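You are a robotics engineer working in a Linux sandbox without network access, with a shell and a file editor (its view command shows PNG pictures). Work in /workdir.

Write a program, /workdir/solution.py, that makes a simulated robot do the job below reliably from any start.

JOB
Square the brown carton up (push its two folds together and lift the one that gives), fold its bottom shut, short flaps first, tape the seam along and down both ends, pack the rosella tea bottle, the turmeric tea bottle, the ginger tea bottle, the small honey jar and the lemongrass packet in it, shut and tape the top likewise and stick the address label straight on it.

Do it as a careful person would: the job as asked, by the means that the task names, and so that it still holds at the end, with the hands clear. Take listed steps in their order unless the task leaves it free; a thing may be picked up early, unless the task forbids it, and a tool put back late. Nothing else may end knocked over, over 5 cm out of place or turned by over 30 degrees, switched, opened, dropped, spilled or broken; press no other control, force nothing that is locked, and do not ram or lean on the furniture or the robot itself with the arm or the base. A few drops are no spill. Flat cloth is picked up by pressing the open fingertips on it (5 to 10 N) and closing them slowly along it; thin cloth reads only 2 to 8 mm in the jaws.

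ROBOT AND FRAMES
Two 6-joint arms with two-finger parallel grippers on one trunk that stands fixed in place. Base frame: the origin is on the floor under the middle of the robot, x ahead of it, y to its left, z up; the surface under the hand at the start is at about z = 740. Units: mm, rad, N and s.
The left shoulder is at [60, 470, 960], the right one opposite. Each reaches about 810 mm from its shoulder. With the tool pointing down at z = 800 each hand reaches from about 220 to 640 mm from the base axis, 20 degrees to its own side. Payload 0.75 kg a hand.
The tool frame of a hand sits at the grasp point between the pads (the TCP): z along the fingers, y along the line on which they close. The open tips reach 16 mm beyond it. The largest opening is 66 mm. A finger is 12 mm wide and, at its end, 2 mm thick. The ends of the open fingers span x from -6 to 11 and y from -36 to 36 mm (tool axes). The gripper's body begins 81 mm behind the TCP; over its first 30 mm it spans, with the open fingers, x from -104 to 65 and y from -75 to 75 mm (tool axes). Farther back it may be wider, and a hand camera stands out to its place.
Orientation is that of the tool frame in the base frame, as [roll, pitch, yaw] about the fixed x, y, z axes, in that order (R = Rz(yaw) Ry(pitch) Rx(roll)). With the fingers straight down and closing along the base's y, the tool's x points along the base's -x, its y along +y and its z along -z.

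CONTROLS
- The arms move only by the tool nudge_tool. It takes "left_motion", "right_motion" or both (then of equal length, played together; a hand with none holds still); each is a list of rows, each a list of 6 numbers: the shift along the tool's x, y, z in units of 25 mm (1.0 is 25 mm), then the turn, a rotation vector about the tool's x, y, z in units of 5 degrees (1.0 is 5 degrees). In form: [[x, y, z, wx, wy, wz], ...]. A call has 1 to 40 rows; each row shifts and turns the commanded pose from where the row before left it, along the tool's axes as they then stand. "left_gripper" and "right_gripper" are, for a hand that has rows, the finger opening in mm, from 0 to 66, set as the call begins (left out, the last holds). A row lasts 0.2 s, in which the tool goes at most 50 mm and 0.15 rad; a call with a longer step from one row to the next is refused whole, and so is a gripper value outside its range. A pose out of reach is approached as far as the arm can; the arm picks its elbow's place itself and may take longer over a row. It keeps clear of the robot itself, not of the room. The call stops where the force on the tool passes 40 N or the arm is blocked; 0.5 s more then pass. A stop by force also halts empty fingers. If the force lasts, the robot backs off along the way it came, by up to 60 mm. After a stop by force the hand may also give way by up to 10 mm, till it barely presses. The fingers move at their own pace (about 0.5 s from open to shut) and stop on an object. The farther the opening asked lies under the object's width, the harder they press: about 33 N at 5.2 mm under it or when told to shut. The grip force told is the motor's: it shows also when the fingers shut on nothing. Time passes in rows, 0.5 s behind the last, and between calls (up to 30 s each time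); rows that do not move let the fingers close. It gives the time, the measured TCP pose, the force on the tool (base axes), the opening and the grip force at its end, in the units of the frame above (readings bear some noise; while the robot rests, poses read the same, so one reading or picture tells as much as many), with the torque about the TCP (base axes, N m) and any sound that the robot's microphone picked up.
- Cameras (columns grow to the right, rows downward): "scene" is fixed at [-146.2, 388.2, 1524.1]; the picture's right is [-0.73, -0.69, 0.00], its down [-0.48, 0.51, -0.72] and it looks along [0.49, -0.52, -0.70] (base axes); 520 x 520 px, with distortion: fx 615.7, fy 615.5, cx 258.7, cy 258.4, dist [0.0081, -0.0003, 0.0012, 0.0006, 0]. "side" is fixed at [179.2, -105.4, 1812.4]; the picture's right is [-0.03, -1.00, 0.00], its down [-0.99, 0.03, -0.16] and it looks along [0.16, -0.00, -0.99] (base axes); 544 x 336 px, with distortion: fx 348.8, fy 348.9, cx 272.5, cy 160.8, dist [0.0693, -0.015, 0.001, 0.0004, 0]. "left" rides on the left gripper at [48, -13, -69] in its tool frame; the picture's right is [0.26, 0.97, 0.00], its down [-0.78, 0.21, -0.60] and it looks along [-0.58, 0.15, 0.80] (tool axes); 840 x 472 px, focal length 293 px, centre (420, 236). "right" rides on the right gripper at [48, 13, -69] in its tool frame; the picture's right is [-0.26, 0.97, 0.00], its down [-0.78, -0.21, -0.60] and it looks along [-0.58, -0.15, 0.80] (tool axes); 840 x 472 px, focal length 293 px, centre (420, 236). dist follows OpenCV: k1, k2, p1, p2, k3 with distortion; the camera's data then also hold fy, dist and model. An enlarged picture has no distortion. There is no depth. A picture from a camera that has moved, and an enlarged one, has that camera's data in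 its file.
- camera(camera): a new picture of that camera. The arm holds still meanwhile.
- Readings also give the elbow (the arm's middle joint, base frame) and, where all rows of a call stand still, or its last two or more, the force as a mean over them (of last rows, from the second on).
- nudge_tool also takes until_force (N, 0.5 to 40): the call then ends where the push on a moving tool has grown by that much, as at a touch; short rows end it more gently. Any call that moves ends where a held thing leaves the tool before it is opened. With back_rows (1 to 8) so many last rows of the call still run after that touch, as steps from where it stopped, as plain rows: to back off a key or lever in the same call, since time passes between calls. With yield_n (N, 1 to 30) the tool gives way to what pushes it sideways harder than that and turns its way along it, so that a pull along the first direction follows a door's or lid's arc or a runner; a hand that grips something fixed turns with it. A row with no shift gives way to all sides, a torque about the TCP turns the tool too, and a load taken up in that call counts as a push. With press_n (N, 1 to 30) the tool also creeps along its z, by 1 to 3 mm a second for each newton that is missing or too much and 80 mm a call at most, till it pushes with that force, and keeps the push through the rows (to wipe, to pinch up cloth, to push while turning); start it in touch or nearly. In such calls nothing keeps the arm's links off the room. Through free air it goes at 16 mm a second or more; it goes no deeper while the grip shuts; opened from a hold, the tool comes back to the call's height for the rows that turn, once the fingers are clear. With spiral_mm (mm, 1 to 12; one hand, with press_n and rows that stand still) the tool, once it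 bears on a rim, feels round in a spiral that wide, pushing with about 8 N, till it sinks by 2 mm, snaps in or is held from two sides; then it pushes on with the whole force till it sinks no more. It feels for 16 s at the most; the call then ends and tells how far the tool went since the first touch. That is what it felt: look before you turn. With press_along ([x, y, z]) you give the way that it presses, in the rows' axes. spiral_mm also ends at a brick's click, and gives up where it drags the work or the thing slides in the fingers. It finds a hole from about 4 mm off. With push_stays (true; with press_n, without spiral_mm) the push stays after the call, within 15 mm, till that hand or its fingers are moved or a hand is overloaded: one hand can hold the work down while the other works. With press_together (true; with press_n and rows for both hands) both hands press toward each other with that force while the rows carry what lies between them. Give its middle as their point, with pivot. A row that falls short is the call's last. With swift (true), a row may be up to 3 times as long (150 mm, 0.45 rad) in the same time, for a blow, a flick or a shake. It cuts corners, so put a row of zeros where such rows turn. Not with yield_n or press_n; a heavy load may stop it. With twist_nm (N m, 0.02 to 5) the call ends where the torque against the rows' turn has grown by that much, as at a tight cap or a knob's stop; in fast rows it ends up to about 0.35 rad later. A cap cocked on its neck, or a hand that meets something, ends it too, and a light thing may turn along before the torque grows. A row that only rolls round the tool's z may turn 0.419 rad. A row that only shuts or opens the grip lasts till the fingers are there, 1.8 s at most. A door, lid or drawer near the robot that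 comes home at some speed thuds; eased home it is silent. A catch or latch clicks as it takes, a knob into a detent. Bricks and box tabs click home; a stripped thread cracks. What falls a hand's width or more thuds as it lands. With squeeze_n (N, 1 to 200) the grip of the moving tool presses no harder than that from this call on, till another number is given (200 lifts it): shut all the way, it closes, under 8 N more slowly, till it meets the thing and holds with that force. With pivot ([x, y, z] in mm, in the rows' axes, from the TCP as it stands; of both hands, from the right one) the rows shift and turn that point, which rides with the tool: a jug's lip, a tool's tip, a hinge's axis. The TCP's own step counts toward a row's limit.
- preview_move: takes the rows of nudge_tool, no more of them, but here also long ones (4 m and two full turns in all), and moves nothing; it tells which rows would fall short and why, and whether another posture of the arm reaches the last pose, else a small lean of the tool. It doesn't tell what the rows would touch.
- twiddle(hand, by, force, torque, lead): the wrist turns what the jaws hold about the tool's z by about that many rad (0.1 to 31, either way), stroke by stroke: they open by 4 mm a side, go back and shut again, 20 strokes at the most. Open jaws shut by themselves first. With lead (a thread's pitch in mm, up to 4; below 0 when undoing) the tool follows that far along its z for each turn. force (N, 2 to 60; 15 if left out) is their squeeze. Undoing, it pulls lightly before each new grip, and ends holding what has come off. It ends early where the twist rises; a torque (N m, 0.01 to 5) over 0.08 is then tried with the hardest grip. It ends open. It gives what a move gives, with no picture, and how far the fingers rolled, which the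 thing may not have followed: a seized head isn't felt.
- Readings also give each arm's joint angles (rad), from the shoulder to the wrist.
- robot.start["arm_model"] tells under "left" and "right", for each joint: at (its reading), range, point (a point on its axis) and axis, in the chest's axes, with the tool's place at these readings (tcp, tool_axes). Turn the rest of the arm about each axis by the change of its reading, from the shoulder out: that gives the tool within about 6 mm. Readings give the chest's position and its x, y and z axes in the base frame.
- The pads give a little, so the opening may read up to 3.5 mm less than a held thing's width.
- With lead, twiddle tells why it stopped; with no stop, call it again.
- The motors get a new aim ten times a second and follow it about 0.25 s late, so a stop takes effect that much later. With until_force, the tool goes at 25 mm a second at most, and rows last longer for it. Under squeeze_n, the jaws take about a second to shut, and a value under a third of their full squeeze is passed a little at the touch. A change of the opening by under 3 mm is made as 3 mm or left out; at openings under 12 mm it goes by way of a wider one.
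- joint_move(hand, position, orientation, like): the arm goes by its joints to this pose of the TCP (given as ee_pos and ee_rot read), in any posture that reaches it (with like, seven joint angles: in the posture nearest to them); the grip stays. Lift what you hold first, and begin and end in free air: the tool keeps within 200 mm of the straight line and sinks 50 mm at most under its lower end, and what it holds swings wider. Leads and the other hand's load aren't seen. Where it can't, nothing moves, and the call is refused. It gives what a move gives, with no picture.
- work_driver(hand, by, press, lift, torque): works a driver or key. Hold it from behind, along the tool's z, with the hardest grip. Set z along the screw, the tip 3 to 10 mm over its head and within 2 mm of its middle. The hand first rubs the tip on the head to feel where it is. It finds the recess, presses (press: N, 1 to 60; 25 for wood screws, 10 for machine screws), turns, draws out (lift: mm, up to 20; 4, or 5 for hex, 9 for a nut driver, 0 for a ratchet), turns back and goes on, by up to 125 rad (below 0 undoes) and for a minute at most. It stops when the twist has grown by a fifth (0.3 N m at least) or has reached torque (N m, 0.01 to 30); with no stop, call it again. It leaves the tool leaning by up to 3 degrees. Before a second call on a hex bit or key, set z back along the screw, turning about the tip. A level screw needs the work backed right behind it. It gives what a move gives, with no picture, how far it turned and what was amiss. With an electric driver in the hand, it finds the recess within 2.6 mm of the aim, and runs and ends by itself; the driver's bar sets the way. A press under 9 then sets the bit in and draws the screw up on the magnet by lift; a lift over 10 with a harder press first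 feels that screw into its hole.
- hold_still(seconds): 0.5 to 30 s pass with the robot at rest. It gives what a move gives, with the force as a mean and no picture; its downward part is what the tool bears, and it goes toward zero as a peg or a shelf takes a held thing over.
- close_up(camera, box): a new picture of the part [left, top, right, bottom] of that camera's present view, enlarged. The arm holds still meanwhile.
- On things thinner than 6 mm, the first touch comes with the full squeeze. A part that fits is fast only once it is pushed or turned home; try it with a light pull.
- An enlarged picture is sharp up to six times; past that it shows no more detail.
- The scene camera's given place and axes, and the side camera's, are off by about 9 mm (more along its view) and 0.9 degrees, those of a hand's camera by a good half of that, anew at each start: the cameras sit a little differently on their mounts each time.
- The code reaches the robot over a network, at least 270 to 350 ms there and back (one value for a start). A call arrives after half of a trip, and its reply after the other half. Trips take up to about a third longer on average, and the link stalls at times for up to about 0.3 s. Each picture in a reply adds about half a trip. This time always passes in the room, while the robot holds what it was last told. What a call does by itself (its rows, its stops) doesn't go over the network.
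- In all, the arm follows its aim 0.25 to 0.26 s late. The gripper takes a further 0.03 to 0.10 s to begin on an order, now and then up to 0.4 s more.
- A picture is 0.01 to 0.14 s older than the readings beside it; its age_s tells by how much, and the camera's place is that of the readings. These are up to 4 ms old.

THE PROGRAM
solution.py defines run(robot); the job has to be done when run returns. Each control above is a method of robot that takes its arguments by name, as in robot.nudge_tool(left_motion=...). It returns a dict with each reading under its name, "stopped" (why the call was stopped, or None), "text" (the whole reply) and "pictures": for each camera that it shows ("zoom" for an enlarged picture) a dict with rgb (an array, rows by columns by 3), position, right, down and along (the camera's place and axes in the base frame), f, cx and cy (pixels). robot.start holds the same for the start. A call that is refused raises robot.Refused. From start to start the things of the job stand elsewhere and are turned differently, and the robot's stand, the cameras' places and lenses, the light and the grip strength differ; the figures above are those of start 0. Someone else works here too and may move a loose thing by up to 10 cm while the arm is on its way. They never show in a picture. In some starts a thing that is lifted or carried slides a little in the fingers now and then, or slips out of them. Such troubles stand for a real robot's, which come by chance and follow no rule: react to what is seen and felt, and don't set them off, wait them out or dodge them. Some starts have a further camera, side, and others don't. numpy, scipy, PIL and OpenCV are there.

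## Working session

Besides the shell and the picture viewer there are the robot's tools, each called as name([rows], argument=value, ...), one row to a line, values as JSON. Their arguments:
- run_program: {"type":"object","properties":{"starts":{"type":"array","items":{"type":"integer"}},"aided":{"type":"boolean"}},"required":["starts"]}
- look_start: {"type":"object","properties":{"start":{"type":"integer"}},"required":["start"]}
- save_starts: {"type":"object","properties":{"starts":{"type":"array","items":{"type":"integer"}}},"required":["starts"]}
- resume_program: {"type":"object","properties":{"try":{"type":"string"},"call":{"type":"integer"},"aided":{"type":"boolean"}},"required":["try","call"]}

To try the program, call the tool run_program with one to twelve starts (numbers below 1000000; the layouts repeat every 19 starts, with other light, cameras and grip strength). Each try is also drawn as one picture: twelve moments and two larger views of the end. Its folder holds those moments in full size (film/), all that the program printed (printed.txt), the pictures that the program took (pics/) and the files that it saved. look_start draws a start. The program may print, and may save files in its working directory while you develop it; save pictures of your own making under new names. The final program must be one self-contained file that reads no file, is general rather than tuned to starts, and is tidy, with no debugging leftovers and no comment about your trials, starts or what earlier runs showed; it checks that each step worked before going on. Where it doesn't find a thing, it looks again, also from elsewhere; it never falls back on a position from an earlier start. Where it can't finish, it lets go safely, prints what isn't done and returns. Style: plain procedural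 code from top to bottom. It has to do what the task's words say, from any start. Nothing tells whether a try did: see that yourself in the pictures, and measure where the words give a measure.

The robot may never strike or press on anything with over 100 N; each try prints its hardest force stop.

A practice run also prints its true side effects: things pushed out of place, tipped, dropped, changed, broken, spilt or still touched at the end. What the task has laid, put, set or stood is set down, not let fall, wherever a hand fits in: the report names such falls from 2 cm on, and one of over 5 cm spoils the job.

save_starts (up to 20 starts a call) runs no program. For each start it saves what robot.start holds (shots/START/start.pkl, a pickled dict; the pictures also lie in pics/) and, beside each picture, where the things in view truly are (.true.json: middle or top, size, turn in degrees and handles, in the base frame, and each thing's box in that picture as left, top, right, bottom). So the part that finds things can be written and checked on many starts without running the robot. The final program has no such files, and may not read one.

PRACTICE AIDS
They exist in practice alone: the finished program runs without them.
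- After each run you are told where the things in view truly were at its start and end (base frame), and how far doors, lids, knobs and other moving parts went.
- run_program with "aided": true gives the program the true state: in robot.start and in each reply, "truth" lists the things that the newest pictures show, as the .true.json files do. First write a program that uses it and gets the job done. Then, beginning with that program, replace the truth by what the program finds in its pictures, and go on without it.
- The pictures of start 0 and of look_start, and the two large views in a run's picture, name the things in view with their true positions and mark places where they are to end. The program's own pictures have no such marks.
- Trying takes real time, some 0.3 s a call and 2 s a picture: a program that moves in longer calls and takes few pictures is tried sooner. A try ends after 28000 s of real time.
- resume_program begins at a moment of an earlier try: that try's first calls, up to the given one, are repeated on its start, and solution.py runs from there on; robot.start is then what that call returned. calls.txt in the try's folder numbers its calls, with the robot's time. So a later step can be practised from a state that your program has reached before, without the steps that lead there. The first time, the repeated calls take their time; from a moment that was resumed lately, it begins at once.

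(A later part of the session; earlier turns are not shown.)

View /tmp/a.png

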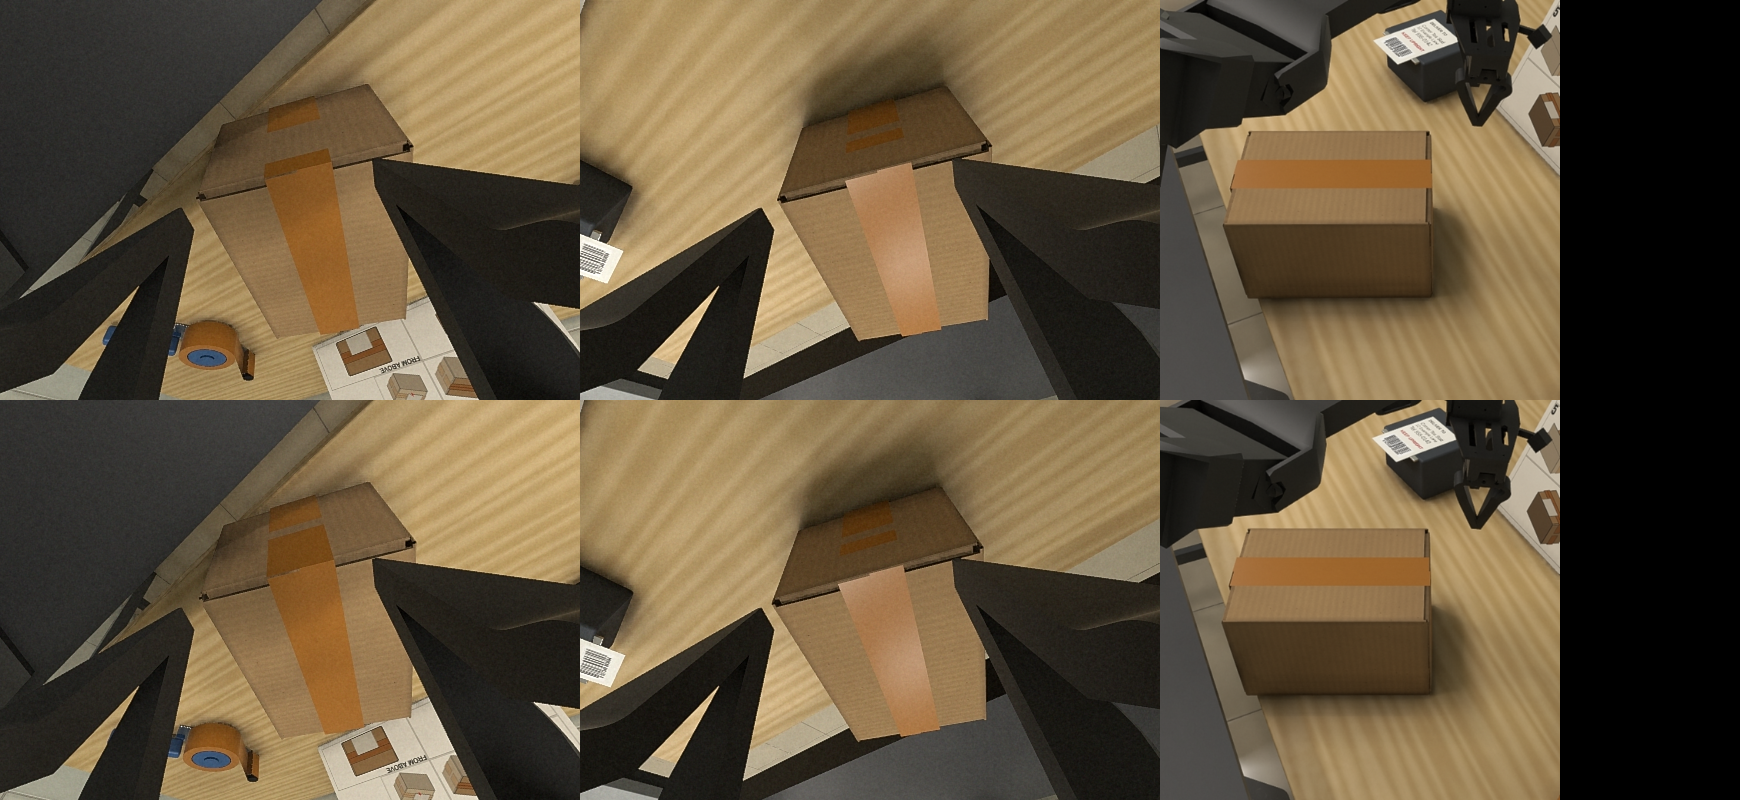

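```bash
cd /workdir/dev; wc -l *.py | tail -70
```

```text
     2 e35.py
     2 e36.py
     2 e37.py
     8 e38.py
     2 e39.py
    69 e4.py
    64 e5.py
    45 e6.py
    77 e7.py
    41 e8.py
    28 e9.py
     9 ed.py
   170 find.py
    41 fit.py
    20 fit2.py
    22 fit3.py
    18 fit4.py
    13 fit5.py
    16 fit6.py
    47 fl.py
   105 gun.py
     3 ids.py
    34 kp.py
    29 lay.py
    35 lb.py
   320 lib.py
   287 lib_old.py
    15 mkcal.py
     6 mkid.py
    19 mkres.py
    25 mont.py
    23 off.py
    10 ov.py
    54 pk.py
    11 plat.py
    15 rc.py
    20 rec.py
     6 res.py
   135 room.py
    17 rv.py
   275 s1.py
   296 s2.py
   147 s3.py
   263 s4.py
   180 s5.py
   121 s6.py
   170 see.py
    25 slides.py
    24 sq.py
    59 st.py
    14 t1.py
     9 t10.py
    20 t11.py
     9 t12.py
     7 t13.py
     9 t14.py
    15 t2.py
    12 t3.py
    12 t4.py
    15 t5.py
    18 t6.py
    19 t7.py
    15 t8.py
    12 t9.py
    13 tail.py
    22 tn.py
    48 tour.py
    23 up.py
    24 vis0.py
  4688 total
```

```bash
cd /workdir/dev; cat s4.py
```

```text
NOSE, ROLLER, HANDLE = np.array([153.5, -17, -29]), np.array([141.5, -50.5, 0]), np.array([-58, -17, -6])
SWIVEL = 40
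GUN_STAND = pose([375, -490, TABLE + 29], Rz(rad(12)))


def on_gun(K, rise=0, turn=math.pi):
    """The hand's pose on the gun that lay in frame K and is raised about its nose; at first it swivels in the jaws."""
    return K @ pose(NOSE + Ry(rad(rise)) @ (G["handle"] - NOSE), Ry(rad(max(0, rise - SWIVEL))) @ down(turn))


def over_seam(B, y, z, pitch, x=0):
    """The hand's pose that brings the gun's roller to a point of the rim's frame."""
    return B @ pose([x, y, z], Rx(-rad(pitch)) @ np.column_stack([-Z, -Y, -X])) @ pose(-ROLLER) @ G["in gun"]


def bear_gun(D):
    """Note the hand's pose in the frame of the gun that it carries."""
    G["in gun"], G["handle"] = D, np.array([D[0, 3], *HANDLE[1:]])
    G["point"]["right"], G["load"]["right"] = at(inv(D), ROLLER), (4.5, at(inv(D), [20, 0, 0]))


def holds_gun():
    return 17 < gap("right") < 30


def slide_path(K, goal, turn):
    return [on_gun(blend(K, goal, t), 2, turn) for t in np.linspace(0, 1, 9)]


def hoist_path():
    """From the reared gun to the gun that hangs beside the carton, the long way round, which unwinds the wrist."""
    B = G["carton"]["B"]
    first, last = raised(on_gun(GUN_STAND, 64), 30), over_seam(B, -175, 0, 0, -260)
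    turn = math.pi + heading_of(B) - heading_of(GUN_STAND)
    return [pose(blend(first, last, t)[:3, 3], Rz(turn * t) @ on_gun(GUN_STAND, 64 + 26 * t)[:3, :3]) for t in np.linspace(0, 1, 9)]


def look_for_gun():
    rest("right")
    G["gun"] = sought(find_gun, "tape gun", [picture("right")] + views_of(G["gun"][:3, 3], 280, ()))


def grip_gun(turn):
    """Close on the lying gun's handle after a last look at it."""
    K = G["gun"]
    go("right", raised(on_gun(K, 0, turn), 75), 60)
    offset = settle("right", raised(on_gun(K, 0, turn), 45), (1, 1, 0), 1.5)
    view, points = picture("right"), grid(*(K[:2, 3:] + [-220, 220]), TABLE + 36, 2)
    score, seen = places(chart([view], "blue", points), points, [((-88, -17), (64, 10), 0)], [heading_of(K)])[0]
    note("handle", round(score, 2), at(inv(K), seen[:3, 3])[:2]); keep("hover", [view])  #D
    if score < 0.3 or (np.abs(at(inv(K), seen[:3, 3])[:2]) > [22, 9]).any():
        raise Trouble("the tape gun is not where it was")
    mv("right", shifted(on_gun(K, 0, turn), offset), step=6)
    rel("right", [0, 0, 0], grip=0, rest=5, squeeze_n=200)
    st("gun gripped", ["right"])  #D
    if not holds_gun():
        raise Trouble("the tape gun is not in the jaws")


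def leave_gun():
    G["load"]["right"], G["point"]["right"], G["handle"] = None, np.zeros(3), HANDLE
    set_grip("right", 60)
    withdraw("right")


def gauge_gun():
    """Measure how the gun hangs in the jaws."""
    K = tool("right") @ inv(G["in gun"])
    views = views_of(K[:3, 3], 200, ["right"])
    keep("gauge", views)  #D

    def hanging(x):
        return K @ pose(G["handle"] + [x[1], 0, x[2]], Ry(rad(x[0])) @ Rz(rad(x[3]))) @ pose(-G["handle"])

    for spans in ((10, 10, 6, 4), (20, 25, 8, 6)):
        x, score = fit(views, lambda x: [at(hanging(x), part) for part in GUN], spans, dark=True)
        note("gauge", x, round(score, 2)); audit_gun(hanging(x))  #D
        if holds_gun() and score > 0.37:
            return bear_gun(inv(hanging(x)) @ tool("right"))
    raise Trouble("the tape gun does not hang right in the jaws")


def take_gun():
    """Slide the gun to where the arm can swing it, rear it up and lift it."""
    G["handle"], home = HANDLE, G.setdefault("gun home", G["gun"])
    if np.linalg.norm((home - G["gun"])[:3, 3]) > 35:
        G["gun home"] = G["gun"]
    if room_for("right", slide_path(G["gun"], GUN_STAND, math.pi), 22, []) < 0:
        grip_gun(0)
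        mv("right", slide_path(G["gun"], GUN_STAND, 0) + [on_gun(GUN_STAND, 0, 0)], step=8, turn=0.05)
        leave_gun()
        G["gun"] = GUN_STAND
    grip_gun(math.pi)
    mv("right", slide_path(G["gun"], GUN_STAND, math.pi), step=8, turn=0.05)
    mv("right", [on_gun(GUN_STAND, rise) for rise in (10, 20, 30, 40, 50, 62)], step=12)
    if not holds_gun():
        raise Trouble("the tape gun slipped from the jaws")
    bear_gun(pose(HANDLE, Ry(-rad(SWIVEL)) @ down(math.pi)))
    del G["room"]["gun"]
    mv("right", hoist_path(), step=18)


def put_gun_back():
    """Stand the gun on its nose, lay it down and slide it to where it lay."""
    home = G["gun home"]
    mv("right", hoist_path()[::-1], step=18)
    mv("right", on_gun(GUN_STAND, 62), step=5)
    G["load"]["right"], G["point"]["right"] = None, np.zeros(3)
    mv("right", [on_gun(GUN_STAND, rise) for rise in (50, 40, 30, 20, 10, 2)], step=10)
    for share in np.linspace(0, 1, 11):
        end = pose(home[:3, 3], blend(home, GUN_STAND, share)[:3, :3])
        if room_for("right", slide_path(GUN_STAND, end, math.pi), 22, []) > 0:
            mv("right", slide_path(GUN_STAND, end, math.pi) + [on_gun(end)], step=8, turn=0.05)
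            note("gun turned by", round(deg(turn_between(home, end))))  #D
            break
    G["gun"] = end


def astride(z):
    """The left hand, open, with a fingertip on each long flap."""
    return G["carton"]["B"] @ tip_at([0, 30, z], down(rad(-102), rad(50)))


def beside_seam(z):
    return G["carton"]["B"] @ tip_at([52, -10, z], down(rad(-160), rad(42)))


def hold_shut(hand_at, opening, heights):
    """Press the left hand's fingertips down on the long flaps."""
    for z, push in heights:
        mv("left", hand_at(z), push=[0, 0, -push], grip=opening, step=10 if z > 25 else 5, rest=2 * (z < 5))
    st("hold", ["left"]); cs()  #D
    if not -9 < (tool("left") - hand_at(0))[2, 3] < 14:
        raise Trouble("the flaps are not held shut")


def roller():
    """Where the gun's roller is, along the seam and over the rim."""
    return at(inv(G["carton"]["B"]) @ tool("right"), G["point"]["right"])[1:]


def roll(stations, push=(0, 0), step=5, **options):
    """Roll the gun through stations (y, z, pitch) while the left hand holds the carton against it; returns what was heard."""
    B = G["carton"]["B"]
    f = B[:3, :3] @ [0, *push]
    move(G["aim"]["left"], [over_seam(B, *s) for s in stations], step, push={"right": f, "left": [-0.7 * f[0], -0.7 * f[1], -14]}, **options)
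    heard = str(G["now"].get("heard"))
    audit_roller(stations[-1], push, heard)  #D
    if not holds_gun() or np.abs(roller() - stations[-1][:2]).max() > 27:
        raise Trouble("the tape gun does not follow the carton")
    return heard


def tape_end(side, heights, pitch):
    """Press the roller on an end wall till the tape takes, and roll it through these heights."""
    roll([(135 * side, heights[0], pitch), (124 * side, heights[0], pitch)], step=4)
    for push in (6.5, 7.5, 8.5):
        if "rip" in roll([(124 * side, heights[0], pitch)], (-push * side, 0), rest=3):
            break
    roll([(124 * side, z, pitch) for z in heights[1:]], (-push * side, 0))


def tape_top(stations):
    """Roll along the seam; downward the arm is stiff, so the aim follows the height at which the roller is found."""
    for y in stations:
        if roller()[1] < -2:
            raise Trouble("the tape gun is not on the flaps")
        roll([(y, roller()[1], 0)], (1, -8), rest=1)


def first_pitch():
    """How far the gun's nose can be turned toward the far end before the hand nears the board or the end of its reach."""
    B, butt = G["carton"]["B"], carried(inv(G["in gun"]), np.array([[-143, -17, 0, 20.0]]))
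    for pitch in (-24, -21, -18, -15):
        if room_for("right", [over_seam(B, -138, z, pitch) for z in (-56, 8)], 22, G["room"]["board"], butt) > 12:
            return pitch
    return -12


def lay_tape():
    """One strip up the far end, along the seam and down the near end, where the blade cuts it."""
    B, pitch = G["carton"]["B"], first_pitch()
    go("left", astride(80), 66)
    hold_shut(astride, 66, ((60, 0), (40, 2), (20, 8), (4, 13), (2, 16)))
    mv("right", [over_seam(B, -152, -30, -5, -110), over_seam(B, -146, -56, pitch + 5)], step=18)
    gauge_gun()
    tape_end(-1, (-56, 4), pitch)
    roll([(-130, 6, pitch), (-128, 22, pitch / 2), (-118, 34, 0)], step=4)
    gauge_gun()
    roll([(-105, 28, 0), (-101, 13, 0)], step=3)
    tape_top((-101, -101, -80, -48))
    rel("left", [0, 0, 0], rest=2)
    rel("left", [0, 20, 35], step=10)
    hold_shut(beside_seam, 0, ((30, 0), (2, 0), (2, 12)))
    tape_top((-10, 30, 70, 100, 116))
    roll([(130, 24, 5), (138, 18, 60)], turn=0.06)
    gauge_gun()
    roll([(140, 0, 60)])
    tape_end(1, (-14, -57), 60)
    for pitch in (48, 40, 33, 26):
        if "snap" in roll([(124, -57, pitch)], (-6, 0), turn=0.03):
            return
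    raise Trouble("the blade does not cut the tape")


def leave_seam():
    """Take the gun off the carton, from wherever it is, and then the left hand."""
    B, (y, z) = G["carton"]["B"], roller()
    pitch = deg(math.atan2(*-(inv(B) @ G["aim"]["right"] @ inv(G["in gun"]))[1:3, 0]))
    out = y + 30 * np.sign(y) * (z < 5)
    if np.abs(G["aim"]["right"] - hoist_path()[-1]).max() > 1:
        mv("right", over_seam(B, out, z + 8, pitch), step=6)
        mv("right", [over_seam(B, out, 40, max(0, min(pitch, 30))), over_seam(B, min(out, -60), 50, 0, -220), hoist_path()[-1]], step=18)
    rel("left", [0, 0, 0], rest=2)
    rel("left", [0, 30, 60], step=10)
    rest("left")


def tape_shares(views):
    """On how much of the seam and of both ends tape is seen, by its colour against the card beside it."""
    B, slope, xs = G["carton"]["B"], math.tan(rad(G["carton"]["shear"])), (-50, -12, 12, 50)
    faces = [(Z, [[(x, y, 3) for x in xs] for y in range(-100, 101, 10)])]
    faces += [(side * Y, [[(x, side * 113.5 + x * slope, z) for x in xs] for z in (-14, -22, -30, -38)]) for side in (-1, 1)]
    shares = []
    for normal, cells in faces:
        points, seen = at(B, cells), False
        for view in views:
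            if unit(view["T"][:3, 3] - points.mean((0, 1))) @ B[:3, :3] @ normal > 0.2:
                c = sampled(view, cv2.blur(tint(view), (3, 3)), points)[..., 1:]
                tape, card = c[:, 1:3], c[:, [0, 3]]
                seen = seen | ((tape - card < [-0.08, -0.12]).all(-1) & (np.abs(card + [0.05, 0]) < [0.12, 0.22]).all(-1))
        shares.append(np.mean(np.atleast_2d(seen).any(1)))
    note("taped", np.round(shares, 2).tolist())  #D
    return shares


def tape_seam():
    """Tape the folded flaps, put the gun back and see that the tape lies as it should."""
    for _ in range(5):
        try:
            take_gun()
            try:
                gauge_gun()
                lay_tape()
            except Trouble as why:
                note("TROUBLE", why)  #D
            leave_seam()
            if holds_gun():
                gauge_gun()
                put_gun_back()
        except Trouble as why:
            note("TROUBLE", why)  #D
            if holds_gun() and tool("right")[2, 3] > TABLE + 60:
                put_gun_back()
        leave_gun()
        look_for_gun()
        place_carton(flaps=[70, 70, 90, 90])
        views = look_at_carton(15, 30, out=160)
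        if min(tape_shares(views)) > 0.9:
            return place_carton(flaps=[90, 90, 90, 90])
    raise Trouble("the tape does not hold")
```

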